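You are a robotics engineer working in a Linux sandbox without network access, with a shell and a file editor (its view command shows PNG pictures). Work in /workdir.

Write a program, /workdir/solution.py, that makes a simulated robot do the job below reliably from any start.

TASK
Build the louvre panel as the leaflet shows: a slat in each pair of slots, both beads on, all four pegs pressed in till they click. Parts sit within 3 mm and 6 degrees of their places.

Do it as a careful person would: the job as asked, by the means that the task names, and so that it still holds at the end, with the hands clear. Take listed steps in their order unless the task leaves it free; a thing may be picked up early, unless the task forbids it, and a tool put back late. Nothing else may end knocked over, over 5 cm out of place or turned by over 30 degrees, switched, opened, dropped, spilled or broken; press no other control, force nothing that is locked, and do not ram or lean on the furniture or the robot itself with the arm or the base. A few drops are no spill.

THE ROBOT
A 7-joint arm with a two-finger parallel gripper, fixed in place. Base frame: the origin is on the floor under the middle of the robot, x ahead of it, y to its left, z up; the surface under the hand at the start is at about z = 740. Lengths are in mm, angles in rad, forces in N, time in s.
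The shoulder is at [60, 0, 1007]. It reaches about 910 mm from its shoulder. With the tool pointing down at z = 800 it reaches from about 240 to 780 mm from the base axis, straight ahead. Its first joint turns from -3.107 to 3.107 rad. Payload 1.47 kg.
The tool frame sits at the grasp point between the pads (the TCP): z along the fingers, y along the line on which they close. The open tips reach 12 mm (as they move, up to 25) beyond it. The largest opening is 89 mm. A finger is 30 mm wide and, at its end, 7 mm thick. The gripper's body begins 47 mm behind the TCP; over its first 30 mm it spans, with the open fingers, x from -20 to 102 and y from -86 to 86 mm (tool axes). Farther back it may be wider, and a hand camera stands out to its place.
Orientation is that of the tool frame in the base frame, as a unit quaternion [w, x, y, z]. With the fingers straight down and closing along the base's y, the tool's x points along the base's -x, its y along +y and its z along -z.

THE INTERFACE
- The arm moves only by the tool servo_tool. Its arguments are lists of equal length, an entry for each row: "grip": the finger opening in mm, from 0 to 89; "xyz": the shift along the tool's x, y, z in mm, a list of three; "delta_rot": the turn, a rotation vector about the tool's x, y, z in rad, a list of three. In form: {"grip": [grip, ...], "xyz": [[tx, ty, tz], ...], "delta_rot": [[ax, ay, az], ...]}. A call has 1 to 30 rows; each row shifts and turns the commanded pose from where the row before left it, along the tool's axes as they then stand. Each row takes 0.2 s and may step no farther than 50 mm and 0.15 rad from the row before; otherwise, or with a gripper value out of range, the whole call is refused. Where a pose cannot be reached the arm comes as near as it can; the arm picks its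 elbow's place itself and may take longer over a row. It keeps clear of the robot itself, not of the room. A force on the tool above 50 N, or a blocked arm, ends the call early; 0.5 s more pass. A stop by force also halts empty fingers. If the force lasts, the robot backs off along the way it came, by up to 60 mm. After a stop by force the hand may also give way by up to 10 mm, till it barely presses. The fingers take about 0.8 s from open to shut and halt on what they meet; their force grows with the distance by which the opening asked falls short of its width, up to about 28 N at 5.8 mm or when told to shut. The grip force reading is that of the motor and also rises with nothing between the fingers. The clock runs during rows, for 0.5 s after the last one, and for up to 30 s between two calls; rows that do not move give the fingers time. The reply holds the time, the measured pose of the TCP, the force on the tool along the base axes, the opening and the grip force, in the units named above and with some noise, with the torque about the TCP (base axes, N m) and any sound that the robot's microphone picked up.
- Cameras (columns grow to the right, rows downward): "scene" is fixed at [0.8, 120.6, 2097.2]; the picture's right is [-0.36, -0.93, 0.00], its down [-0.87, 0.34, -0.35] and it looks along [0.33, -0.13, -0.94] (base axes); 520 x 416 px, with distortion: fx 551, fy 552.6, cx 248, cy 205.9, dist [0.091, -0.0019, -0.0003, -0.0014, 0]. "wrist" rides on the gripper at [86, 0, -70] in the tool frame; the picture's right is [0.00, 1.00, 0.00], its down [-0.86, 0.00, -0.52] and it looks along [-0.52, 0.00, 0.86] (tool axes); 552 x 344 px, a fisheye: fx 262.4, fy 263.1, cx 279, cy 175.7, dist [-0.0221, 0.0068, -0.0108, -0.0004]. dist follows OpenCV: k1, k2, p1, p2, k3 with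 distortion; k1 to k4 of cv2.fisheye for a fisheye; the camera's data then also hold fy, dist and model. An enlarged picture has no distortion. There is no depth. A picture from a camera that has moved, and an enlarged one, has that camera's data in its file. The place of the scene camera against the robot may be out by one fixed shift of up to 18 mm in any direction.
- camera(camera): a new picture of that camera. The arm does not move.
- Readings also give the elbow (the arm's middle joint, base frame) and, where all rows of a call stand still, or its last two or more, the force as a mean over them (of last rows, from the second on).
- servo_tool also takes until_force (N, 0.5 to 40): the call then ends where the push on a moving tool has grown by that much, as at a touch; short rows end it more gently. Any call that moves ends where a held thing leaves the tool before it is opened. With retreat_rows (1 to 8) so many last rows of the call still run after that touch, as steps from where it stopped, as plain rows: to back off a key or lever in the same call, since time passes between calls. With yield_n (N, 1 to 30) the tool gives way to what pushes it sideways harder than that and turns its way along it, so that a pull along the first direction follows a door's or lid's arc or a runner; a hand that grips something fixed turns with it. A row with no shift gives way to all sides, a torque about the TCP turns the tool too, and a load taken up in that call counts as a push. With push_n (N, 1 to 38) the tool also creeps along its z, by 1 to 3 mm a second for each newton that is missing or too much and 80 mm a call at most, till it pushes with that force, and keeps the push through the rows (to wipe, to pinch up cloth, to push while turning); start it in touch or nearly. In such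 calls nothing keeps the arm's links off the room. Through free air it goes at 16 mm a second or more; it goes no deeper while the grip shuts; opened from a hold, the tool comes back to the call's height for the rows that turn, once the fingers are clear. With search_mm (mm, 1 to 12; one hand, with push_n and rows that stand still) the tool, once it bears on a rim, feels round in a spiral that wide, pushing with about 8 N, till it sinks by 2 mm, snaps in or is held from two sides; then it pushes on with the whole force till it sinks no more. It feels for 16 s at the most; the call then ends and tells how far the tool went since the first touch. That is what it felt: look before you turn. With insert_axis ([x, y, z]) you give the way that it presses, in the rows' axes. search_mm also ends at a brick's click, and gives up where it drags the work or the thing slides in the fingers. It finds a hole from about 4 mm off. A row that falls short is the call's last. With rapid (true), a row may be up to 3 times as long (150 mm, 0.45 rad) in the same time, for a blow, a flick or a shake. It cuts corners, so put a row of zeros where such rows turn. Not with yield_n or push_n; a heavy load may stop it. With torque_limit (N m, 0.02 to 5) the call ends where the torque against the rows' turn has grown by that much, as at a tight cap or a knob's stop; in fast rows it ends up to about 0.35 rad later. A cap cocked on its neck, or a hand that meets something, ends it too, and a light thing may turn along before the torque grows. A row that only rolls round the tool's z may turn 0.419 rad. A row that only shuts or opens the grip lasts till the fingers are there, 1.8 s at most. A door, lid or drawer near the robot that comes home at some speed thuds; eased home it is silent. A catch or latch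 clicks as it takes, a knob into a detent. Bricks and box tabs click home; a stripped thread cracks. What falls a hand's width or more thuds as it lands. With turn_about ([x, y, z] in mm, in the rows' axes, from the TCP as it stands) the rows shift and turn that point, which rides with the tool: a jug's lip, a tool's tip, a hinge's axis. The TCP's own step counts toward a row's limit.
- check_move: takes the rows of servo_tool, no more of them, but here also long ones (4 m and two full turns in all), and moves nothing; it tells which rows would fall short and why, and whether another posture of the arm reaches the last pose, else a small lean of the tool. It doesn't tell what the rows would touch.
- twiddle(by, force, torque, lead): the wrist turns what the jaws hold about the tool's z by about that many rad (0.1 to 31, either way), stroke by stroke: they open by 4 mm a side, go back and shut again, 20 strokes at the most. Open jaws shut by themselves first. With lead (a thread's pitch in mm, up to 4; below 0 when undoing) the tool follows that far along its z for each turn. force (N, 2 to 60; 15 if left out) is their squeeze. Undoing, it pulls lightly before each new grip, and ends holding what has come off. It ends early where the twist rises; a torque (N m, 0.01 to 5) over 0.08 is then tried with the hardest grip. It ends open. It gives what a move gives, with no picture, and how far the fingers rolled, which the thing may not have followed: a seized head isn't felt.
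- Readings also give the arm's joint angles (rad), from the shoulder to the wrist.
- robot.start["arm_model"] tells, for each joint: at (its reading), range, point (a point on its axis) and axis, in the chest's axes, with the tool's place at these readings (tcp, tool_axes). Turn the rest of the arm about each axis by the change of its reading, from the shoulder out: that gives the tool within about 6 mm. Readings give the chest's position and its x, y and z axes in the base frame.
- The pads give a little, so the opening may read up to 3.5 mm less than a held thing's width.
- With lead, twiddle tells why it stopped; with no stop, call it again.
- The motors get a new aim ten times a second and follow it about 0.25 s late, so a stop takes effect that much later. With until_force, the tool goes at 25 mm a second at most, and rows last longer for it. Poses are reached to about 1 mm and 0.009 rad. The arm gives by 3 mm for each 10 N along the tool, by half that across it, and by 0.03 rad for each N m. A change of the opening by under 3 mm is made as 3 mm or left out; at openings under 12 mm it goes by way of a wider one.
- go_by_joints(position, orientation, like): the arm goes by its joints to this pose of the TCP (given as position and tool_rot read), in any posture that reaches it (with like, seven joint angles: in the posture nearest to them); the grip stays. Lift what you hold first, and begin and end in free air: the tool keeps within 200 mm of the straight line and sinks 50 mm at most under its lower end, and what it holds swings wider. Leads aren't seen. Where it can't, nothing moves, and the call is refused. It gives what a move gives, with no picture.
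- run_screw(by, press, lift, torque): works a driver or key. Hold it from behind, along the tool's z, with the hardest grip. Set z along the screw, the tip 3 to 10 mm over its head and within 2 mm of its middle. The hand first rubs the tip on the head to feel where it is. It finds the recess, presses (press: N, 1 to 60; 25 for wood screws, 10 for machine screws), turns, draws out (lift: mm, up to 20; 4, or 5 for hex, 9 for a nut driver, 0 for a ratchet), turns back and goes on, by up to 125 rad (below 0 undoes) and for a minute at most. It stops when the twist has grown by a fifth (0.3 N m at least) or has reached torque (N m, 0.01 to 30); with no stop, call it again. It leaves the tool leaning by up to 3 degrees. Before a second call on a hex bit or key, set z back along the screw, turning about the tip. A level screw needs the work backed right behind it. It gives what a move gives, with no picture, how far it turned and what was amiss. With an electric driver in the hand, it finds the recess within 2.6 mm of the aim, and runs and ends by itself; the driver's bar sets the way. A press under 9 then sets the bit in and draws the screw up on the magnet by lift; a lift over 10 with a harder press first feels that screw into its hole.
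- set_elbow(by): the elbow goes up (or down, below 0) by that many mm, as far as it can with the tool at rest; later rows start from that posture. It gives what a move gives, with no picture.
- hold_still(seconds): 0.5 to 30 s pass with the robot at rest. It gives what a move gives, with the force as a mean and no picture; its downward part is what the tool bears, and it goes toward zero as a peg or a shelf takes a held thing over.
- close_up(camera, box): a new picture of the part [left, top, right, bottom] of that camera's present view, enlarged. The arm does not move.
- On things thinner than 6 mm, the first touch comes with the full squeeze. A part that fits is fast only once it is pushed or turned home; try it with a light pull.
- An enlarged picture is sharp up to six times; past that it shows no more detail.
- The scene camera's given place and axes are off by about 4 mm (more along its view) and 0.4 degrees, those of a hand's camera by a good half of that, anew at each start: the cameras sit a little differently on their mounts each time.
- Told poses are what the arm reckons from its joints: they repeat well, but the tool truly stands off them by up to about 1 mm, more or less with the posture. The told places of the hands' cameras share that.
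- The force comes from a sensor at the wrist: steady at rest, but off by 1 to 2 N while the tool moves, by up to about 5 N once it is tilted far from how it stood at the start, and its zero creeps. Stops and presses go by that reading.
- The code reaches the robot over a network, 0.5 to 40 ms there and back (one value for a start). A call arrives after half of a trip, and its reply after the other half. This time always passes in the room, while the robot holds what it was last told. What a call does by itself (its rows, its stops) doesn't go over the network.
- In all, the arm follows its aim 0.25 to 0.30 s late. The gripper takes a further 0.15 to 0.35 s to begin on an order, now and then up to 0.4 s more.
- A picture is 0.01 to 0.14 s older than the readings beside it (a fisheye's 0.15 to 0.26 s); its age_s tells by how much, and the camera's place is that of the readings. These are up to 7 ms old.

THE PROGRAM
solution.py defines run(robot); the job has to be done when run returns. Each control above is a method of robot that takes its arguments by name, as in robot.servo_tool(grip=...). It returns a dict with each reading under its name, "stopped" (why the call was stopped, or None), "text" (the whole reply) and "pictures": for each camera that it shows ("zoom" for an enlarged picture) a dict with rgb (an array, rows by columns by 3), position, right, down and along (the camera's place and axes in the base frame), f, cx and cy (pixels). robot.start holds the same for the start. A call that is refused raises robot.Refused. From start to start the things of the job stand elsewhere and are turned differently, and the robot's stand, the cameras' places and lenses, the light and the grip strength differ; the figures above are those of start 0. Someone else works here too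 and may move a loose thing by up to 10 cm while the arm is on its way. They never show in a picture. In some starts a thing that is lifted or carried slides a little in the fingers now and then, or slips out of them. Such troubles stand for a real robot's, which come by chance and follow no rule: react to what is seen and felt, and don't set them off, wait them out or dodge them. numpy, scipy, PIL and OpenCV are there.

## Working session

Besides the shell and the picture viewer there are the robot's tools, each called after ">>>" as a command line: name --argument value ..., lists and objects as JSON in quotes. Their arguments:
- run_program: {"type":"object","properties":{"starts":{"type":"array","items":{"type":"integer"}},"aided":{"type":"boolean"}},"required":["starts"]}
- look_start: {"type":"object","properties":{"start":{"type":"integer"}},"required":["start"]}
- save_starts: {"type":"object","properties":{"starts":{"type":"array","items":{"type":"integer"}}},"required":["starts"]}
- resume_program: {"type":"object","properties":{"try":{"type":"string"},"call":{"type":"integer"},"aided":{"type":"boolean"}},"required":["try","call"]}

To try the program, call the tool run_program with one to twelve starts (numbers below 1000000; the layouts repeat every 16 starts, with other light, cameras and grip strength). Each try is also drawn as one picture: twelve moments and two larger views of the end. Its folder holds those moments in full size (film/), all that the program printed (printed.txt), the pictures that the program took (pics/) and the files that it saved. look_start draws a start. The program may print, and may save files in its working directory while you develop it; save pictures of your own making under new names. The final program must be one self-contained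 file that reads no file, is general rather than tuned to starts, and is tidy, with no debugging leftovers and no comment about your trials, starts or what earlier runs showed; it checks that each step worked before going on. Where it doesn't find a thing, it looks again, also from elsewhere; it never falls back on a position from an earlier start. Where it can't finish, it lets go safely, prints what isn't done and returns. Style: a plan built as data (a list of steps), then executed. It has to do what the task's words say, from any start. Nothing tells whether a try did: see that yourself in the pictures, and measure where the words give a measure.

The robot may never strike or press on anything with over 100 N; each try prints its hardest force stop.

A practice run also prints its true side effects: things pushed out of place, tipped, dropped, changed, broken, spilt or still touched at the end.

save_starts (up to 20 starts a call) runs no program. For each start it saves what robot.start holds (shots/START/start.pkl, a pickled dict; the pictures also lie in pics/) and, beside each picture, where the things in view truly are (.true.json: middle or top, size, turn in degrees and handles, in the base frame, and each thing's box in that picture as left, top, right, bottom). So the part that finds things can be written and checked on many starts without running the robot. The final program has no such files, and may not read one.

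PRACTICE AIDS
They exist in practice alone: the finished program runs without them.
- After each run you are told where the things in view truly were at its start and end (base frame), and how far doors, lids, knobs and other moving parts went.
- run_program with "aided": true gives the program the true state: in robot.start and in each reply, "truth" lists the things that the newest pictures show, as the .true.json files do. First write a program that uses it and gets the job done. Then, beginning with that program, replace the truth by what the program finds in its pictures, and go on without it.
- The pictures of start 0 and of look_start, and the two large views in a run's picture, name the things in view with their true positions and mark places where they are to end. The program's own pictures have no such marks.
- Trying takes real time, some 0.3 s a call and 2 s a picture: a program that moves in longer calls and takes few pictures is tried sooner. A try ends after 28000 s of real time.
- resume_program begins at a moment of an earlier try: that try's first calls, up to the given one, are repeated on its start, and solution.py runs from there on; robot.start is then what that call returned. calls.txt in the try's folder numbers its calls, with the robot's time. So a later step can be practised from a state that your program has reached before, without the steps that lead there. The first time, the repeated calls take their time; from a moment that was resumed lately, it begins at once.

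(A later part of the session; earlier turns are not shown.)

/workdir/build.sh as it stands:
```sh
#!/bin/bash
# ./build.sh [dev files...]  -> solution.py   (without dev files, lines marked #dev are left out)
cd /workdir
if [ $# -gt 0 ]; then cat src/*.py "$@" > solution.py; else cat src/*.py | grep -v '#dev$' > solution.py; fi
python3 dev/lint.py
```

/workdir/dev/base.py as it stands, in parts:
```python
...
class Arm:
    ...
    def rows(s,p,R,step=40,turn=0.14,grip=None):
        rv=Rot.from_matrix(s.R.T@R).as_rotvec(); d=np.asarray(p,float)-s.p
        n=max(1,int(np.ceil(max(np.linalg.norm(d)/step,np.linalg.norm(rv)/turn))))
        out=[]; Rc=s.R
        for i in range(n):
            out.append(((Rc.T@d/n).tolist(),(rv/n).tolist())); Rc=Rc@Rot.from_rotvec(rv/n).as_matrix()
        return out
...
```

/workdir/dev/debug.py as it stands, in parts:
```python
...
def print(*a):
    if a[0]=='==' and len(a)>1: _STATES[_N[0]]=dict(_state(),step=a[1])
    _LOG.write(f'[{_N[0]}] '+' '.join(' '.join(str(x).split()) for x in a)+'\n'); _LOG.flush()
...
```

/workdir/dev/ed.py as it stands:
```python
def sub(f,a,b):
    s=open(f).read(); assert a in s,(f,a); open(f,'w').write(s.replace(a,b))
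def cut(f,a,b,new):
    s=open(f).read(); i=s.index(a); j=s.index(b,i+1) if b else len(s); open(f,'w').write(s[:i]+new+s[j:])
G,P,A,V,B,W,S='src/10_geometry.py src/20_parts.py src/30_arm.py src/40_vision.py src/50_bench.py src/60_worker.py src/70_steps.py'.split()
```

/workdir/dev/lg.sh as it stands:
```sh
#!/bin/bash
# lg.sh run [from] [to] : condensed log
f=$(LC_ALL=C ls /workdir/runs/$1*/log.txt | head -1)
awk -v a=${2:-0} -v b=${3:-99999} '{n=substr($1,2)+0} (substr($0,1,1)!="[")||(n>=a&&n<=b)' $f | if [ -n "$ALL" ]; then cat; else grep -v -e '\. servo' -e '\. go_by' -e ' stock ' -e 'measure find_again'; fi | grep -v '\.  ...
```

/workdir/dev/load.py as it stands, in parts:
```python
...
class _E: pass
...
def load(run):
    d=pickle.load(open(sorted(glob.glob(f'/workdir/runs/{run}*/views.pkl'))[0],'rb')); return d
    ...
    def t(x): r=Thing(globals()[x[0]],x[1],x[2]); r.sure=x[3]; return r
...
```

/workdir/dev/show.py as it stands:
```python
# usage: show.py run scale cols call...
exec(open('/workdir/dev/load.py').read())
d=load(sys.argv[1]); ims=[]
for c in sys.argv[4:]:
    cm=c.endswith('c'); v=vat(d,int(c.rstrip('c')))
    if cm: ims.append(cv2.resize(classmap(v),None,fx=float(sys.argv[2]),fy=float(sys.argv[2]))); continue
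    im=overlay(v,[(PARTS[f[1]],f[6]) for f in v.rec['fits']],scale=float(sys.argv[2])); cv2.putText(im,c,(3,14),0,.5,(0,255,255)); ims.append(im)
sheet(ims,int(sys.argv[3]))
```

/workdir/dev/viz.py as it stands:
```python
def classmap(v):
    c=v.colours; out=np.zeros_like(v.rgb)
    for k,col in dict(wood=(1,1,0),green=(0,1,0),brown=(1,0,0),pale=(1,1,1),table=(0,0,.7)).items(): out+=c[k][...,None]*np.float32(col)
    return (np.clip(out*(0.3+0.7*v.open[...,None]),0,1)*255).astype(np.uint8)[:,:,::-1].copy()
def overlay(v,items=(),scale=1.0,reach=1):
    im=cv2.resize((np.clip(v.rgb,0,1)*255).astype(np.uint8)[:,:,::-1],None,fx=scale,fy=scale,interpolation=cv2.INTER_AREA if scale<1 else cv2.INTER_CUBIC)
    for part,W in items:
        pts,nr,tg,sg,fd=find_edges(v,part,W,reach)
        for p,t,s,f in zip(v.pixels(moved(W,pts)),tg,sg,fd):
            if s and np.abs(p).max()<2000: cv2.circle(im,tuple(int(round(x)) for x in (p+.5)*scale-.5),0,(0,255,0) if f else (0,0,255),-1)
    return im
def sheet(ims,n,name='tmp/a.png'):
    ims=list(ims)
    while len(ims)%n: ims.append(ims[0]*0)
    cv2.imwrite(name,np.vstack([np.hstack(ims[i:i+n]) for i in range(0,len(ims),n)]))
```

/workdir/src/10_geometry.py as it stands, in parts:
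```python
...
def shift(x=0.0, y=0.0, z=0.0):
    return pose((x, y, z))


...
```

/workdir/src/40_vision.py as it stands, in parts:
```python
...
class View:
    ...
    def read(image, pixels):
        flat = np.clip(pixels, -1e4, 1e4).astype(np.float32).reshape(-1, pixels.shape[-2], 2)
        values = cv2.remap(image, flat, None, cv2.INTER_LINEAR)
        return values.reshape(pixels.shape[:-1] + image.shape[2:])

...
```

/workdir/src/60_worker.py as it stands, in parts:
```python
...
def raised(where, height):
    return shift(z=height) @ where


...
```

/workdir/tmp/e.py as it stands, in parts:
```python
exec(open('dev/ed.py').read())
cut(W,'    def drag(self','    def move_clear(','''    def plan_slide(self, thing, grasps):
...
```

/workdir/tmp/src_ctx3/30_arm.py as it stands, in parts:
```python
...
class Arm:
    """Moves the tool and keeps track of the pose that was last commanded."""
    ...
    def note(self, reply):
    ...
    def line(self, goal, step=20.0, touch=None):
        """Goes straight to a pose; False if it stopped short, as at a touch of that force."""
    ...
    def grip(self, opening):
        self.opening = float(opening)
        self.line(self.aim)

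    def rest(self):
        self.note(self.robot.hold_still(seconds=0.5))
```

```bash
cd /workdir && N=22 W=150 dev/lg.sh 036_start1047 245 300; echo; N=24 W=150 dev/lg.sh 036_start1043 245 352 | grep -v "bead at"; echo; ALL=1 N=30 W=150 dev/lg.sh 036_start1055 548 566 | grep -v -e stock
```

```text
[251] follow [0.19 0.22] 0.11 [(1, [-0.0, -0.0]), (3, [0.0, -0.0])]
[251] slat pale 1.0
[254] slat pushed True -1.3002153473437374 [ 0.5 -0.4 0.4]
[256] == fit bead 1
[274] measure check_hold bead grade 0.95 [-0.07 -0.3 0.55] [-0.01 0.08 -0.02] true-fit [ 0.5 0.3 -1. ] tilt 0
[276] bead at [-5.05 -2.79 6.66] [0.48 0.24 0.4 ]
[277] bead at [ 1.72 -2.86 6.79] [-2.24 0.3 0.7 ]
[278] bead at [ 1.93 -2.9 -0.29] [-0.81 0.13 1.8 ]
[279] bead at [ 1.03 1.43 -0.38] [ 1.2 -3.31 2.3 ]
[286] follow [-0.25 1.72] -0.10 [(0, [0.3, -0.3]), (1, [-0.1, 0.3]), (3, [-0.0, -0.1])]
[289] follow [ 0.5 -0.56] 0.09 [(0, [-0.0, -0.1]), (3, [0.1, 0.0])]
[292] follow [0.13 0.38] -0.19 [(1, [-0.3, 0.2]), (2, [0.3, -0.3])]
[292] Trouble check failed
[292] == fit bead 1

[245] follow [ 0.02 -0.31] -0.13 [(0, [-0.1, -0.0]), (1, [0.0, 0.0]), (2, [0.1, 0.1]), (3, [-0.1, -0.1])]
[245] slat pale 1.0
[248] slat pushed True -0.45442044590367914 [0.5 0.2 0.8]
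[250] == fit bead 1
[268] measure check_hold bead grade 0.97 [-0.18 -0.11 -0.03] [-0. 0.05 0.34] true-fit [ 0.7 0.2 -0.4] tilt 0
[280] follow [1.51 1.3 ] -0.32 [(0, [-0.1, -0.4]), (1, [0.1, 0.1]), (2, [-0.0, 0.1]), (3, [-0.0, 0.0])]
[280] == fit bead 2
[297] measure check_hold bead grade 0.97 [-0. -0.11 -0.33] [-0. 0.01 0.38] true-fit [ 0.2 0.2 -0.4] tilt 0
[309] follow [-0.58 -1.65] -0.03 [(0, [-0.1, -0.0]), (2, [0.1, -0.0])]
[312] follow [ 1.2 -2.3] -1.28 [(0, [0.0, 0.1]), (2, [0.4, 4.7]), (3, [-3.9, -3.6])]
[315] follow [-1.96 2.03] 1.37 [(0, [-0.2, -0.1]), (2, [0.1, 0.0])]
[315] Trouble check failed
[315] == fit bead 2
[324] stray found 0.976045473000406 [[ -0.1 1. -0.02 401.45] [ -1. -0.1 0. -16.43] [ -0. 0.02 1. 781.47] [ 0. 0. 0. 1. ]]
[348] Trouble: the bead is no longer where it was

[548] measure find_again peg grade 0.78 [ 0.31 -0.08 0. ] [-0. 0. -0.36] true-fit [-1.1 -0.7 -0.2] tilt 81
[549] . servo t 832.5 [452.5, -419.9, 769.7] F [-1.2, 0.3, 0.1] w 14.4   
[550] . servo t 834.9 [452.8, -419.7, 820.5] F [-1.2, -0.1, 0.0] w 14.4   
[551] . servo t 836.2 [452.8, -419.7, 840.5] F [-0.7, 0.2, 0.0] w 14.4   
[552] . go_by t 840.5 [363.7, -263.8, 847.6] F [-1.2, 0.1, 0.2] w 14.4   
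[553] . servo t 841.8 [367.7, -251.8, 837.7] F [-1.3, 0.4, 0.4] w 14.4   
[554] . servo t 845.9 [368.4, -253.2, 827.6] F [-1.5, -0.1, 1.1] w 14.4 touch stopped in row 17: TOUCHED 
[556] measure sight_hole peg grade 0.92 [0. 0.28 0.47] [0. 0. 0.] true-fit [ 0.3 0.1 -12.8] tilt 0
[556] way 0.9230769230769231 [ 352.3 -240.14 789.31] [ 347.54 -250.62 788.84] [ 348.92 -251.59 789.31] [ 348.62 -250.94 789.31]
[557] . servo t 848.1 [368.2, -253.2, 836.7] F [-1.9, 0.2, 0.6] w 14.4   
[558] . servo t 849.7 [365.5, -265.0, 836.6] F [-1.4, -0.1, 0.5] w 14.4   
[559] . servo t 850.9 [365.5, -265.0, 831.2] F [-1.3, -0.4, 0.3] w 14.4   
[559] stray [ 0.72 -1.07 3.75]
[560] . servo t 851.6 [365.0, -263.9, 829.7] F [-1.4, 0.0, 0.2] w 14.4   
[561] . servo t 853.4 [365.0, -264.0, 823.9] F [-1.1, -0.2, 0.3] w 14.4 touch  
[561] peg first [ 0.3 -0.09 -3.59] [-1.1 -0.2 0.3]
[562] . servo t 854.6 [364.7, -264.0, 819.7] F [-1.7, -0.1, 0.6] w 14.4 touch  
[562] peg in 8 [ 0. -0.09 -7.79] [-1.7 -0.1 0.6]
[563] . servo t 856.0 [364.7, -264.0, 819.8] F [-1.6, 0.0, 0.6] w 40.5   
[564] . servo t 857.4 [364.8, -263.7, 826.4] F [-1.3, 0.1, 0.7] w 40.5   {'heard': 'thud'}
[565] . servo t 859.1 [365.1, -264.4, 869.7] F [-1.3, 0.4, 0.1] w 40.5   
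[566] . servo t 860.7 [365.0, -264.3, 869.6] F [-1.3, 0.5, 0.1] w 88.7   
```

```bash
cd /workdir && N=60 W=120 dev/lg.sh 036_start1055 400 640 | grep -e == -e Trouble -e "peg in" -e brown -e press -e drag; python3 - <<'EOF'
exec(open('/workdir/dev/load.py').read())
d=load('036_start1055'); last=None
for r in d['views']:
    if 480<r['picture']['call']<620:
        s=[(tuple(int(x) for x in t['centre']),t['tilt']) for t in r['picture']['truth'] if t['name'].endswith('peg')]
        if s!=last: print(r['picture']['call'],s)
        last=s
EOF
python3 dev/show.py 036_start1055 0.6 3 548 556 569
```

```text
[438] peg in 9 [-0.09 0.29 -8.97] [-1.3 1.2 0.8]
[445] peg brown [0.06 0.84 0.82 0.84 1. 1. 1. ]
[458] press [ 0.25 0.31 -0.94] [-1.8 0.9 11. ] 1
[460] == fit peg 2
[511] peg in 12 [ 0.03 0.13 -10.83] [-1.7 0.9 4.2]
[518] peg brown [0.31 0.76 1. 1. 1. 1. 1. ]
[531] press [-0.32 0.43 -0.34] [-1.3 0.5 10.1] 2
[533] == fit peg 3
[562] peg in 8 [ 0. -0.09 -7.79] [-1.7 -0.1 0.6]
[569] peg brown [0. 0. 0. 0. 0. 0. 0.]
[569] Trouble check failed
[569] == fit peg 3
[607] peg in 13 [ 0.3 0.01 -12. ] [-0.8 1. 3.5]
[614] peg brown [0.34 0.72 0.72 0.94 0.96 1. 1. ]
[626] press [ 0.7 0.13 -0.34] [-0.7 1.5 9.8] 3
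[628] == fit peg 4
489 [((372, -52, 782), 0), ((436, -421, 746), 81), ((218, -492, 746), 81), ((582, -354, 746), 81)]
505 [((372, -52, 782), 0), ((436, -421, 746), 81), ((218, -492, 746), 81), ((523, -83, 809), 1)]
518 [((372, -52, 782), 0), ((436, -421, 746), 81), ((218, -492, 746), 81), ((527, -71, 798), 1)]
537 [((372, -52, 782), 0), ((436, -421, 746), 81), ((218, -492, 746), 81), ((527, -71, 782), 0)]
556 [((372, -52, 782), 0), ((352, -240, 809), 0), ((218, -492, 746), 81), ((527, -71, 782), 0)]
569 [((372, -52, 782), 0), ((170, -74, 52), 82), ((218, -492, 746), 81), ((527, -71, 782), 0)]
601 [((372, -52, 782), 0), ((170, -74, 52), 82), ((351, -240, 809), 1), ((527, -71, 782), 0)]
614 [((372, -52, 782), 0), ((170, -74, 52), 82), ((348, -251, 796), 1), ((527, -71, 782), 0)]
```

View /workdir/tmp/a.png

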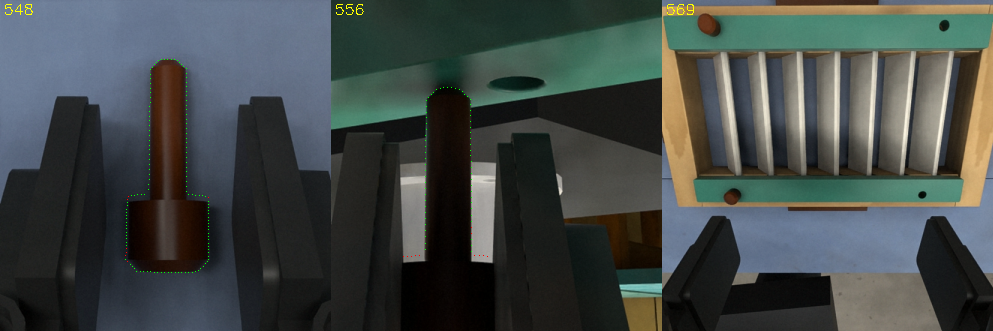

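```bash
cd /workdir && cat > solution.py <<'EOF'
def run(robot):
    def pegs(tag):
        r=robot.close_up(camera="wrist",box=[200,120,360,280])
        print(tag,r['time_s'],r['position'],r['width'],r.get('heard'),[(t['centre'],t['tilt']) for t in r['truth'] if t['name'].endswith('peg') and (abs(t['centre'][1]+250)<120 or t['centre'][2]<700)])
    z=[[0,0,0]]
    pegs('held')
    r=robot.servo_tool(grip=[40.4],xyz=z,delta_rot=z); print(r.get('heard'))
    pegs('open')
    r=robot.hold_still(seconds=1); print(r.get('heard'))
    pegs('later')
EOF
```

```text
(no output)
```

>>> resume_program --try "036_start1055" --call 562 --aided true

```text
start 1055: the program crashed; ended at 855 s after 1 calls; force stops 0; side effects: jl peg1 is still touched; picture: runs/037_start1055/film.png
truly, at the start (base frame, mm): louvre slat middle [490.0, 268.0, 763.0], turned -97.0 degrees; louvre slat middle [486.0, 236.0, 763.0], turned -97.0 degrees; louvre slat middle [482.0, 205.0, 763.0], turned -97.0 degrees; louvre slat middle [478.0, 173.0, 763.0], turned -97.0 degrees; louvre slat middle [474.0, 141.0, 763.0], turned -97.0 degrees; louvre slat middle [470.0, 109.0, 763.0], turned -97.0 degrees; louvre slat middle [466.0, 78.0, 763.0], turned -97.0 degrees; louvre bead middle [352.0, -392.0, 747.0], turned 175.0 degrees; louvre bead middle [374.0, -448.0, 747.0], turned -9.0 degrees; bead peg middle [275.0, -150.0, 746.0], turned -113.0 degrees; bead peg middle [448.0, -360.0, 746.0], turned -139.0 degrees; bead peg middle [218.0, -492.0, 746.0], turned 113.0 degrees; bead peg middle [541.0, -384.0, 746.0], turned -58.0 degrees; louvre frame middle [438.0, -160.0, 759.0], turned -97.0 degrees; leaflet middle [776.0, -237.0, 873.0], turned -100.0 degrees
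truly, at the end (base frame, mm): louvre slat middle [424.0, -268.0, 759.0], turned -97.0 degrees; louvre slat middle [429.0, -232.0, 759.0], turned -97.0 degrees; louvre slat middle [433.0, -196.0, 759.0], turned -97.0 degrees; louvre slat middle [438.0, -160.0, 759.0], turned -97.0 degrees; louvre slat middle [442.0, -125.0, 759.0], turned -97.0 degrees; louvre slat middle [446.0, -89.0, 759.0], turned -97.0 degrees; louvre slat middle [450.0, -53.0, 759.0], turned -97.0 degrees; louvre bead middle [511.0, -169.0, 782.0], turned -97.0 degrees; louvre bead middle [364.0, -152.0, 782.0], turned 83.0 degrees; bead peg middle [372.0, -52.0, 782.0], turned -14.0 degrees; bead peg middle [348.0, -251.0, 801.0], turned -24.0 degrees; bead peg middle [218.0, -492.0, 746.0], turned 113.0 degrees; bead peg middle [527.0, -71.0, 782.0], turned -11.0 degrees; louvre frame middle [437.0, -161.0, 759.0], turned -97.0 degrees; leaflet middle [776.0, -237.0, 873.0], turned -100.0 degrees
Traceback (most recent call last):
  File "solution.py", line 6, in run
    pegs('held')
    ~~~~^^^^^^^^
  File "solution.py", line 4, in pegs
    print(tag,r['time_s'],r['position'],r['width'],r.get('heard'),[(t['centre'],t['tilt']) for t in r['truth'] if t['name'].endswith('peg') and (abs(t['centre'][1]+250)<120 or t['centre'][2]<700)])
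              ~^^^^^^^^^^
KeyError: 'time_s'
```

```bash
cd /workdir && ./build.sh; grep -h "peg in" runs/029*/log.txt runs/036*/log.txt runs/025*/log.txt | awk '{print $4}' | sort -n | uniq -c | tr '\n' ';'
```

```text
      4 8;     15 9;      7 10;      5 11;     26 12;     13 13;      1 14;      3 15;      5 16;     25 17;
```

```bash
cd /workdir && cat > solution.py <<'EOF'
def run(robot):
    def pegs(tag):
        r=robot.close_up(camera="wrist",box=[200,120,360,280])
        print(tag,[(t['centre'],t['tilt']) for t in r['truth'] if t['name'].endswith('peg') and (abs(t['centre'][1]+250)<120 or t['centre'][2]<700)])
    z=[[0,0,0]]
    pegs('held')
    r=robot.servo_tool(grip=[40.4],xyz=z,delta_rot=z); print(r.get('heard'))
    pegs('open')
    r=robot.hold_still(seconds=1); print(r.get('heard'))
    pegs('later')
    r=robot.hold_still(seconds=3); print(r.get('heard'))
    pegs('later')
EOF
```

```text
(no output)
```

>>> resume_program --try "036_start1055" --call 562 --aided true

```text
start 1055: the program ran to its end; ended at 861 s after 7 calls; force stops 0; side effects: none; picture: runs/038_start1055/film.png
truly, at the start (base frame, mm): louvre slat middle [490.0, 268.0, 763.0], turned -97.0 degrees; louvre slat middle [486.0, 236.0, 763.0], turned -97.0 degrees; louvre slat middle [482.0, 205.0, 763.0], turned -97.0 degrees; louvre slat middle [478.0, 173.0, 763.0], turned -97.0 degrees; louvre slat middle [474.0, 141.0, 763.0], turned -97.0 degrees; louvre slat middle [470.0, 109.0, 763.0], turned -97.0 degrees; louvre slat middle [466.0, 78.0, 763.0], turned -97.0 degrees; louvre bead middle [352.0, -392.0, 747.0], turned 175.0 degrees; louvre bead middle [374.0, -448.0, 747.0], turned -9.0 degrees; bead peg middle [275.0, -150.0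, 746.0], turned -113.0 degrees; bead peg middle [448.0, -360.0, 746.0], turned -139.0 degrees; bead peg middle [218.0, -492.0, 746.0], turned 113.0 degrees; bead peg middle [541.0, -384.0, 746.0], turned -58.0 degrees; louvre frame middle [438.0, -160.0, 759.0], turned -97.0 degrees; leaflet middle [776.0, -237.0, 873.0], turned -100.0 degrees
truly, at the end (base frame, mm): louvre slat middle [424.0, -268.0, 759.0], turned -97.0 degrees; louvre slat middle [429.0, -232.0, 759.0], turned -97.0 degrees; louvre slat middle [433.0, -196.0, 759.0], turned -97.0 degrees; louvre slat middle [438.0, -160.0, 759.0], turned -97.0 degrees; louvre slat middle [442.0, -125.0, 759.0], turned -97.0 degrees; louvre slat middle [446.0, -89.0, 759.0], turned -97.0 degrees; louvre slat middle [450.0, -53.0, 759.0], turned -97.0 degrees; louvre bead middle [511.0, -169.0, 782.0], turned -97.0 degrees; louvre bead middle [364.0, -151.0, 782.0], turned 83.0 degrees; bead peg middle [372.0, -52.0, 782.0], turned -14.0 degrees; bead peg middle [218.0, -492.0, 746.0], turned 113.0 degrees; bead peg middle [527.0, -71.0, 782.0], turned -11.0 degrees; louvre frame middle [437.0, -161.0, 759.0], turned -97.0 degrees; leaflet middle [776.0, -237.0, 873.0], turned -100.0 degrees
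held [([348.0, -251.0, 801.0], 1)]
None
open [([217.0, -173.0, 747.0], 79)]
thud
later [([174.0, -73.0, 52.0], 81)]
None
later [([173.0, -73.0, 52.0], 82)]
```

```bash
cd /workdir && ./build.sh; python3 - <<'EOF'
exec(open('/workdir/dev/load.py').read())
import re; rows=[]
for run in sorted(glob.glob('runs/029*')+glob.glob('runs/036*')+glob.glob('runs/025*')):
    d=pickle.load(open(run+'/views.pkl','rb')); dep=None
    for l in open(run+'/log.txt'):
        if 'peg in' in l: x=[float(a) for a in re.findall(r'-?\d+\.?\d*',l)]; dep=-x[4]
        if 'peg brown' in l and dep and dep>5:
            c=int(re.findall(r'\d+',l)[0]); r=[v for v in d['views'] if v['picture']['call']==c][0]
            t=[(t['centre'][2],t['tilt']) for t in r['picture']['truth'] if t['name'].endswith('peg') and t['centre'][2]>785]
            rows.append((round(dep),t[0] if t else None)); dep=None
for k in sorted({r[0] for r in rows}): print(k,[(int(r[1][0])-790,r[1][1]) if r[1] else None for r in rows if r[0]==k])
EOF
```

```text
8 [(11, 1), (11, 1), (11, 1), (11, 1), (11, 1), (10, 1), None, (10, 1), (10, 1)]
9 [(9, 2), (11, 1), (9, 0), (11, 1), (9, 1), (9, 0), (11, 2), (10, 0), (10, 3)]
10 [(8, 2), (11, 4), (9, 0), (8, 2), (9, 2), (7, 1), (8, 1), (11, 2), (11, 2), (10, 9), (10, 10), (8, 1), (11, 4), (9, 0), (8, 1), (11, 2), (11, 1), (9, 0), (9, 0), (11, 1), (8, 0), (10, 10), (10, 9), (11, 6), (10, 9), (11, 1), (9, 1)]
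11 [(11, 1), (8, 1), (11, 1), (7, 2), (8, 1), (8, 1), (8, 1), (8, 0), (8, 3)]
12 [(6, 0), (7, 1), (6, 0), (6, 1), (6, 0), (6, 1)]
13 [(6, 1), (5, 2), (5, 0), (5, 1)]
14 [(5, 1), (4, 2)]
15 [(4, 1), (4, 2), (3, 1), (3, 2), (4, 1), (4, 0), (3, 1), (4, 1), (3, 1), (3, 2), (3, 1), (3, 2), (3, 1), (4, 0), (3, 1), (3, 1), (3, 3), (3, 1), (3, 2), (3, 1), (3, 1)]
16 [(2, 1), (3, 1), (3, 0), (3, 2), (3, 1), (3, 1), (3, 1), (3, 2)]
```

```bash
cd /workdir && python3 - <<'EOF'
exec(open('/workdir/dev/load.py').read())
import re; rows=[]
for run in sorted(glob.glob('runs/029*')+glob.glob('runs/036*')+glob.glob('runs/025*')):
    d=pickle.load(open(run+'/views.pkl','rb')); dep=None
    for l in open(run+'/log.txt'):
        if 'peg first' in l: f0=np.array([float(a) for a in re.findall(r'-?\d+\.?\d*',l)][4:])
        if 'peg in' in l: x=[float(a) for a in re.findall(r'-?\d+\.?\d*',l)]; dep=-x[4]; f=np.array(x[5:])-f0; tch='T' if 'TOUCHED' in prev else ''
        if 'peg brown' in l and dep and dep>5:
            c=int(re.findall(r'\d+',l)[0]); r=[v for v in d['views'] if v['picture']['call']==c][0]
            t=[(809-t['centre'][2],t['tilt']) for t in r['picture']['truth'] if t['name'].endswith('peg') and t['centre'][2]>785]
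            rows.append((int(x[1]),f"{dep:.1f}{tch}/{f[2]:.0f}N>{'%d,%d'%t[0] if t else None}")); dep=None
        prev=l
for k in (8,9,10,11,12): print(k,' '.join(r[1] for r in rows if r[0]==k))
EOF
ALL=1 N=30 W=100 dev/lg.sh 036_start1055 447 458 | grep servo | awk '{print $8,$12,$15,$16}' | tr '\n' ';'
```

```text
8 8.3/0N>9,1 7.8/0N>None
9 8.5/1N>8,1 8.4/1N>8,1 8.4/1N>8,1 7.9/0N>8,1 8.3/1N>8,1 9.0/1N>9,0 8.2/-0N>9,1 8.0/-0N>9,1 8.7/0N>9,3
10 9.6/3N>10,2 9.4/2N>10,2 8.6/2N>8,1 9.2/2N>10,0 9.1/2N>10,1 9.4/2N>10,0 9.2/1N>8,2
11 9.6/3N>10,0 10.2/3N>11,1 9.2/3N>8,1 9.7/2N>10,0 9.5/3N>10,1
12 10.2/3N>11,2 9.9/4N>8,4 10.3/3N>11,2 10.3/4N>12,1 10.3/5N>11,1 10.2/5N>8,2 10.3/5N>8,2 10.3/5N>9,9 10.0/4N>9,10 10.4/4N>11,1 10.6/4N>11,1 10.2/5N>8,4 11.2/3N>12,2 10.1/4N>10,0 10.4/4N>8,2 9.9/4N>8,1 10.1/4N>10,0 9.9/4N>8,1 10.4/4N>11,0 10.1/6N>9,10 10.6/3N>11,1 10.8/4N>11,1 10.6/4N>11,0 10.5/5N>8,6 9.9/5N>9,9 10.8/3N>11,3
842.4] 0.2] touch stopped;840.2] 0.5]  ;839.8] 3.5]  ;837.7] 3.3]  ;835.9] 4.8]  ;834.8] 7.8]  ;834.0] 10.7]  ;831.5] 9.8]  ;829.6] 9.8]  ;827.4] 10.0]  ;825.5] 11.2] {'heard': 'snap'};
```

```bash
cd /workdir && cat > dev/exp.py <<'EOF'
def run(robot):
    arm=Arm.__new__(Arm); arm.robot=robot; arm.opening=0.0; arm.clicks=0; arm.note(robot.start); arm.aim=arm.at
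    top=raised(arm.at,7.8); rng=np.random.default_rng(1)
    def peg():
        r=robot.close_up(camera="wrist",box=[200,120,360,280])
        t=min((t for t in r['truth'] if t['name'].endswith('peg')),key=lambda t:np.linalg.norm(np.subtract(t['centre'],(348,-251,800))))
        return t
    out=[]
    for d in [6,7,7.8,8.3,9]*9:
        t=shift(*rng.uniform(-.4,.4,2))@top
        arm.line(raised(t,-4),step=1.5); arm.line(raised(t,-d),step=1.5); f=arm.force.round(1); a=peg()
        arm.grip(40.4); b=peg()
        k=[k for k in a if 'turn' in k or 'yaw' in k][0]
        out.append(f"{d}:{809-b['centre'][2]:.0f},{b['tilt']},{(b[k]-a[k]+180)%360-180:.0f}")
        if np.linalg.norm(np.subtract(b['centre'],(348,-251,800)))>8: out.append('LOST %s'%f); break
        arm.line(raised(top,b['centre'][2]-809)); arm.grip(0)
    print(' '.join(out))
EOF
./build.sh dev/exp.py >/dev/null
```

```text
(no output)
```

>>> resume_program --try "036_start1055" --call 562 --aided true

```text
start 1055: the program ran to its end; ended at 888 s after 40 calls; force stops 0; side effects: none; picture: runs/039_start1055/film.png
truly, at the start (base frame, mm): louvre slat middle [490.0, 268.0, 763.0], turned -97.0 degrees; louvre slat middle [486.0, 236.0, 763.0], turned -97.0 degrees; louvre slat middle [482.0, 205.0, 763.0], turned -97.0 degrees; louvre slat middle [478.0, 173.0, 763.0], turned -97.0 degrees; louvre slat middle [474.0, 141.0, 763.0], turned -97.0 degrees; louvre slat middle [470.0, 109.0, 763.0], turned -97.0 degrees; louvre slat middle [466.0, 78.0, 763.0], turned -97.0 degrees; louvre bead middle [352.0, -392.0, 747.0], turned 175.0 degrees; louvre bead middle [374.0, -448.0, 747.0], turned -9.0 degrees; bead peg middle [275.0, -150.0, 746.0], turned -113.0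 degrees; bead peg middle [448.0, -360.0, 746.0], turned -139.0 degrees; bead peg middle [218.0, -492.0, 746.0], turned 113.0 degrees; bead peg middle [541.0, -384.0, 746.0], turned -58.0 degrees; louvre frame middle [438.0, -160.0, 759.0], turned -97.0 degrees; leaflet middle [776.0, -237.0, 873.0], turned -100.0 degrees
truly, at the end (base frame, mm): louvre slat middle [425.0, -267.0, 759.0], turned -97.0 degrees; louvre slat middle [430.0, -231.0, 759.0], turned -97.0 degrees; louvre slat middle [434.0, -195.0, 759.0], turned -97.0 degrees; louvre slat middle [439.0, -160.0, 759.0], turned -97.0 degrees; louvre slat middle [442.0, -124.0, 759.0], turned -97.0 degrees; louvre slat middle [447.0, -88.0, 759.0], turned -97.0 degrees; louvre slat middle [451.0, -52.0, 759.0], turned -97.0 degrees; louvre bead middle [511.0, -169.0, 782.0], turned -97.0 degrees; louvre bead middle [365.0, -151.0, 782.0], turned 83.0 degrees; bead peg middle [372.0, -51.0, 782.0], turned -14.0 degrees; bead peg middle [347.0, -244.0, 795.0], turned -17.0 degrees; bead peg middle [218.0, -492.0, 746.0], turned 113.0 degrees; bead peg middle [527.0, -70.0, 782.0], turned -11.0 degrees; louvre frame middle [438.0, -160.0, 759.0], turned -97.0 degrees; leaflet middle [776.0, -237.0, 873.0], turned -100.0 degrees
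6:8,2,1 7:8,1,-11 7.8:9,8,12 8.3:14,82,8 9:14,81,0 6:14,81,0 LOST [-1.   0.2  0.1]
```

```bash
cd /workdir && python3 - <<'EOF'
exec(open('dev/ed.py').read())
f='dev/exp.py'
sub(f,"[6,7,7.8,8.3,9]*9","[6]+[14]*10+[12.5]*10+[11.5]*10+[10.5]*10+[5]*12+[9.5]*10")
sub(f,"        arm.line(raised(top,b['centre'][2]-809)); arm.grip(0)","        if len(out)==1: top=raised(top,4.5)\n        arm.line(raised(top,b['centre'][2]-809)); arm.grip(0)")
sub(f,"))>8:","))>8 or b['tilt']>30:")
EOF
./build.sh dev/exp.py >/dev/null
```

```text
(no output)
```

>>> resume_program --try "036_start1055" --call 562 --aided true

```text
start 1055: the program ran to its end; ended at 880 s after 26 calls; force stops 0; side effects: none; picture: runs/040_start1055/film.png
truly, at the start (base frame, mm): louvre slat middle [490.0, 268.0, 763.0], turned -97.0 degrees; louvre slat middle [486.0, 236.0, 763.0], turned -97.0 degrees; louvre slat middle [482.0, 205.0, 763.0], turned -97.0 degrees; louvre slat middle [478.0, 173.0, 763.0], turned -97.0 degrees; louvre slat middle [474.0, 141.0, 763.0], turned -97.0 degrees; louvre slat middle [470.0, 109.0, 763.0], turned -97.0 degrees; louvre slat middle [466.0, 78.0, 763.0], turned -97.0 degrees; louvre bead middle [352.0, -392.0, 747.0], turned 175.0 degrees; louvre bead middle [374.0, -448.0, 747.0], turned -9.0 degrees; bead peg middle [275.0, -150.0, 746.0], turned -113.0 degrees; bead peg middle [448.0, -360.0, 746.0], turned -139.0 degrees; bead peg middle [218.0, -492.0, 746.0], turned 113.0 degrees; bead peg middle [541.0, -384.0, 746.0], turned -58.0 degrees; louvre frame middle [438.0, -160.0, 759.0], turned -97.0 degrees; leaflet middle [776.0, -237.0, 873.0], turned -100.0 degrees
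truly, at the end (base frame, mm): louvre slat middle [424.0, -267.0, 759.0], turned -97.0 degrees; louvre slat middle [429.0, -232.0, 759.0], turned -97.0 degrees; louvre slat middle [433.0, -196.0, 759.0], turned -97.0 degrees; louvre slat middle [438.0, -160.0, 759.0], turned -97.0 degrees; louvre slat middle [442.0, -125.0, 759.0], turned -97.0 degrees; louvre slat middle [446.0, -89.0, 759.0], turned -97.0 degrees; louvre slat middle [450.0, -53.0, 759.0], turned -97.0 degrees; louvre bead middle [511.0, -169.0, 782.0], turned -97.0 degrees; louvre bead middle [364.0, -152.0, 782.0], turned 83.0 degrees; bead peg middle [372.0, -52.0, 782.0], turned -14.0 degrees; bead peg middle [408.0, -285.0, 746.0], turned -54.0 degrees; bead peg middle [218.0, -492.0, 746.0], turned 113.0 degrees; bead peg middle [527.0, -71.0, 782.0], turned -11.0 degrees; louvre frame middle [437.0, -161.0, 759.0], turned -97.0 degrees; leaflet middle [776.0, -237.0, 873.0], turned -100.0 degrees
6:8,2,1 14:8,2,-4 14:9,8,2 14:63,81,-29 LOST [-1.5 -0.6  5.7]
```

```bash
cd /workdir && python3 - <<'EOF'
exec(open('dev/ed.py').read())
f='dev/exp.py'
cut(f,"    out=[]",None,'''    arm.line(raised(top,-6),step=1.5); arm.grip(30); top=raised(top,4.5); arm.line(raised(top,-8)); arm.grip(0)
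    for off in ((0,0),(0.4,-0.3),(-0.4,0.3)):
        t=shift(*off)@top; out=[]
        for d in (4,7,8,9,10,11,12,13,14,16,15,14,13,12,11,10,9,8,6,4):
            arm.line(raised(t,-d),step=1.5); arm.rest(); a=peg()
            if not out: f0=arm.force
            out.append(f"{d}:{top[2,3]-arm.at[2,3]:.1f}/{809-a['centre'][2]:.0f},{a['tilt']}/{(arm.force-f0)[2]:.1f}")
        print(' '.join(out))
''')
EOF
./build.sh dev/exp.py >/dev/null
```

```text
(no output)
```

>>> resume_program --try "036_start1055" --call 562 --aided true

```text
start 1055: the program ran to its end; ended at 970 s after 184 calls; force stops 0; side effects: jl peg1 is still touched; picture: runs/041_start1055/film.png
truly, at the start (base frame, mm): louvre slat middle [490.0, 268.0, 763.0], turned -97.0 degrees; louvre slat middle [486.0, 236.0, 763.0], turned -97.0 degrees; louvre slat middle [482.0, 205.0, 763.0], turned -97.0 degrees; louvre slat middle [478.0, 173.0, 763.0], turned -97.0 degrees; louvre slat middle [474.0, 141.0, 763.0], turned -97.0 degrees; louvre slat middle [470.0, 109.0, 763.0], turned -97.0 degrees; louvre slat middle [466.0, 78.0, 763.0], turned -97.0 degrees; louvre bead middle [352.0, -392.0, 747.0], turned 175.0 degrees; louvre bead middle [374.0, -448.0, 747.0], turned -9.0 degrees; bead peg middle [275.0, -150.0, 746.0], turned -113.0 degrees; bead peg middle [448.0, -360.0, 746.0], turned -139.0 degrees; bead peg middle [218.0, -492.0, 746.0], turned 113.0 degrees; bead peg middle [541.0, -384.0, 746.0], turned -58.0 degrees; louvre frame middle [438.0, -160.0, 759.0], turned -97.0 degrees; leaflet middle [776.0, -237.0, 873.0], turned -100.0 degrees
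truly, at the end (base frame, mm): louvre slat middle [424.0, -267.0, 759.0], turned -97.0 degrees; louvre slat middle [429.0, -232.0, 759.0], turned -97.0 degrees; louvre slat middle [433.0, -196.0, 759.0], turned -97.0 degrees; louvre slat middle [438.0, -160.0, 759.0], turned -97.0 degrees; louvre slat middle [441.0, -124.0, 759.0], turned -97.0 degrees; louvre slat middle [446.0, -89.0, 759.0], turned -97.0 degrees; louvre slat middle [450.0, -53.0, 759.0], turned -97.0 degrees; louvre bead middle [510.0, -169.0, 782.0], turned -97.0 degrees; louvre bead middle [364.0, -152.0, 782.0], turned 83.0 degrees; bead peg middle [372.0, -52.0, 782.0], turned -14.0 degrees; bead peg middle [347.0, -250.0, 805.0], turned -14.0 degrees; bead peg middle [218.0, -492.0, 746.0], turned 113.0 degrees; bead peg middle [527.0, -71.0, 782.0], turned -11.0 degrees; louvre frame middle [437.0, -160.0, 759.0], turned -97.0 degrees; leaflet middle [776.0, -237.0, 873.0], turned -100.0 degrees
4:4.3/5,1/0.0 7:6.6/7,1/0.0 8:7.9/8,1/-0.1 9:8.2/9,1/0.9 10:9.7/10,1/3.0 11:10.2/10,1/4.3 12:10.2/11,1/5.2 13:10.9/11,1/6.4 14:13.0/13,1/3.1 16:13.9/14,1/6.0 15:13.9/14,1/6.0 14:13.9/14,1/2.9 13:13.8/14,1/0.0 12:13.7/14,1/-3.5 11:11.9/12,1/-3.4 10:9.2/10,1/2.7 9:9.1/10,1/0.2 8:8.0/9,1/0.0 6:6.1/6,1/-0.1 4:4.0/4,1/-0.5
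4:4.0/4,1/0.0 7:7.2/8,1/0.3 8:8.1/9,1/0.7 9:8.7/9,1/2.4 10:9.2/10,1/3.8 11:10.0/10,1/4.7 12:10.3/11,1/5.7 13:11.1/11,2/6.8 14:13.2/13,2/3.4 16:13.8/14,2/9.0 15:13.8/14,2/6.4 14:13.7/14,2/3.8 13:13.7/14,1/0.5 12:13.5/14,1/-2.9 11:12.0/13,1/-2.8 10:11.0/11,1/-2.7 9:8.5/9,1/1.8 8:7.7/8,1/0.2 6:5.9/6,1/0.0 4:3.6/4,1/0.4
4:3.5/4,1/0.0 7:7.0/7,1/-0.1 8:8.1/8,2/0.0 9:8.9/9,1/0.9 10:9.2/10,1/2.3 11:10.2/10,1/3.8 12:10.6/11,1/5.2 13:11.1/11,1/6.6 14:13.5/13,1/2.8 16:14.0/14,1/6.7 15:13.9/14,1/5.6 14:13.9/14,1/3.1 13:13.9/14,1/-0.1 12:13.7/14,1/-3.7 11:12.4/13,1/-3.3 10:11.3/11,1/-3.2 9:8.6/9,1/1.2 8:7.7/8,1/-0.4 6:5.6/6,1/0.0 4:3.6/4,1/0.1
```

```bash
cd /workdir && python3 - <<'EOF'
exec(open('dev/ed.py').read())
f='dev/exp.py'
cut(f,"    arm.line(raised(top,-6),step=1.5); arm.grip(30)",None,'''    out=[]
    for d in [5,6,6.5,5.5]*10+[7,4]*6:
        t=shift(*rng.uniform(-.5,.5,2))@top
        arm.line(raised(t,-3),step=1.5); arm.line(raised(t,-d),step=1.5); a=peg()
        arm.grip(40.4); b=peg()
        out.append(f"{d}:{809-b['centre'][2]:.0f},{b['tilt']}")
        if b['tilt']>30: out.append('LOST'); break
        arm.line(raised(top,-8.1)); arm.grip(0)
    print(' '.join(out))
''')
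EOF
./build.sh dev/exp.py >/dev/null
```

```text
(no output)
```

>>> resume_program --try "036_start1055" --call 562 --aided true

```text
start 1055: the program ran to its end; ended at 883 s after 33 calls; force stops 0; side effects: none; picture: runs/042_start1055/film.png
truly, at the start (base frame, mm): louvre slat middle [490.0, 268.0, 763.0], turned -97.0 degrees; louvre slat middle [486.0, 236.0, 763.0], turned -97.0 degrees; louvre slat middle [482.0, 205.0, 763.0], turned -97.0 degrees; louvre slat middle [478.0, 173.0, 763.0], turned -97.0 degrees; louvre slat middle [474.0, 141.0, 763.0], turned -97.0 degrees; louvre slat middle [470.0, 109.0, 763.0], turned -97.0 degrees; louvre slat middle [466.0, 78.0, 763.0], turned -97.0 degrees; louvre bead middle [352.0, -392.0, 747.0], turned 175.0 degrees; louvre bead middle [374.0, -448.0, 747.0], turned -9.0 degrees; bead peg middle [275.0, -150.0, 746.0], turned -113.0 degrees; bead peg middle [448.0, -360.0, 746.0], turned -139.0 degrees; bead peg middle [218.0, -492.0, 746.0], turned 113.0 degrees; bead peg middle [541.0, -384.0, 746.0], turned -58.0 degrees; louvre frame middle [438.0, -160.0, 759.0], turned -97.0 degrees; leaflet middle [776.0, -237.0, 873.0], turned -100.0 degrees
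truly, at the end (base frame, mm): louvre slat middle [424.0, -267.0, 759.0], turned -97.0 degrees; louvre slat middle [429.0, -232.0, 759.0], turned -97.0 degrees; louvre slat middle [433.0, -196.0, 759.0], turned -97.0 degrees; louvre slat middle [438.0, -160.0, 759.0], turned -97.0 degrees; louvre slat middle [441.0, -124.0, 759.0], turned -97.0 degrees; louvre slat middle [446.0, -89.0, 759.0], turned -97.0 degrees; louvre slat middle [450.0, -53.0, 759.0], turned -97.0 degrees; louvre bead middle [510.0, -169.0, 782.0], turned -97.0 degrees; louvre bead middle [367.0, -152.0, 782.0], turned 84.0 degrees; bead peg middle [372.0, -51.0, 782.0], turned -15.0 degrees; bead peg middle [280.0, -91.0, 753.0], turned 19.0 degrees; bead peg middle [218.0, -492.0, 746.0], turned 113.0 degrees; bead peg middle [527.0, -71.0, 782.0], turned -11.0 degrees; louvre frame middle [437.0, -160.0, 759.0], turned -97.0 degrees; leaflet middle [776.0, -237.0, 873.0], turned -100.0 degrees
5:15,8 6:15,2 6.5:8,6 5.5:9,8 5:56,95 LOST
```

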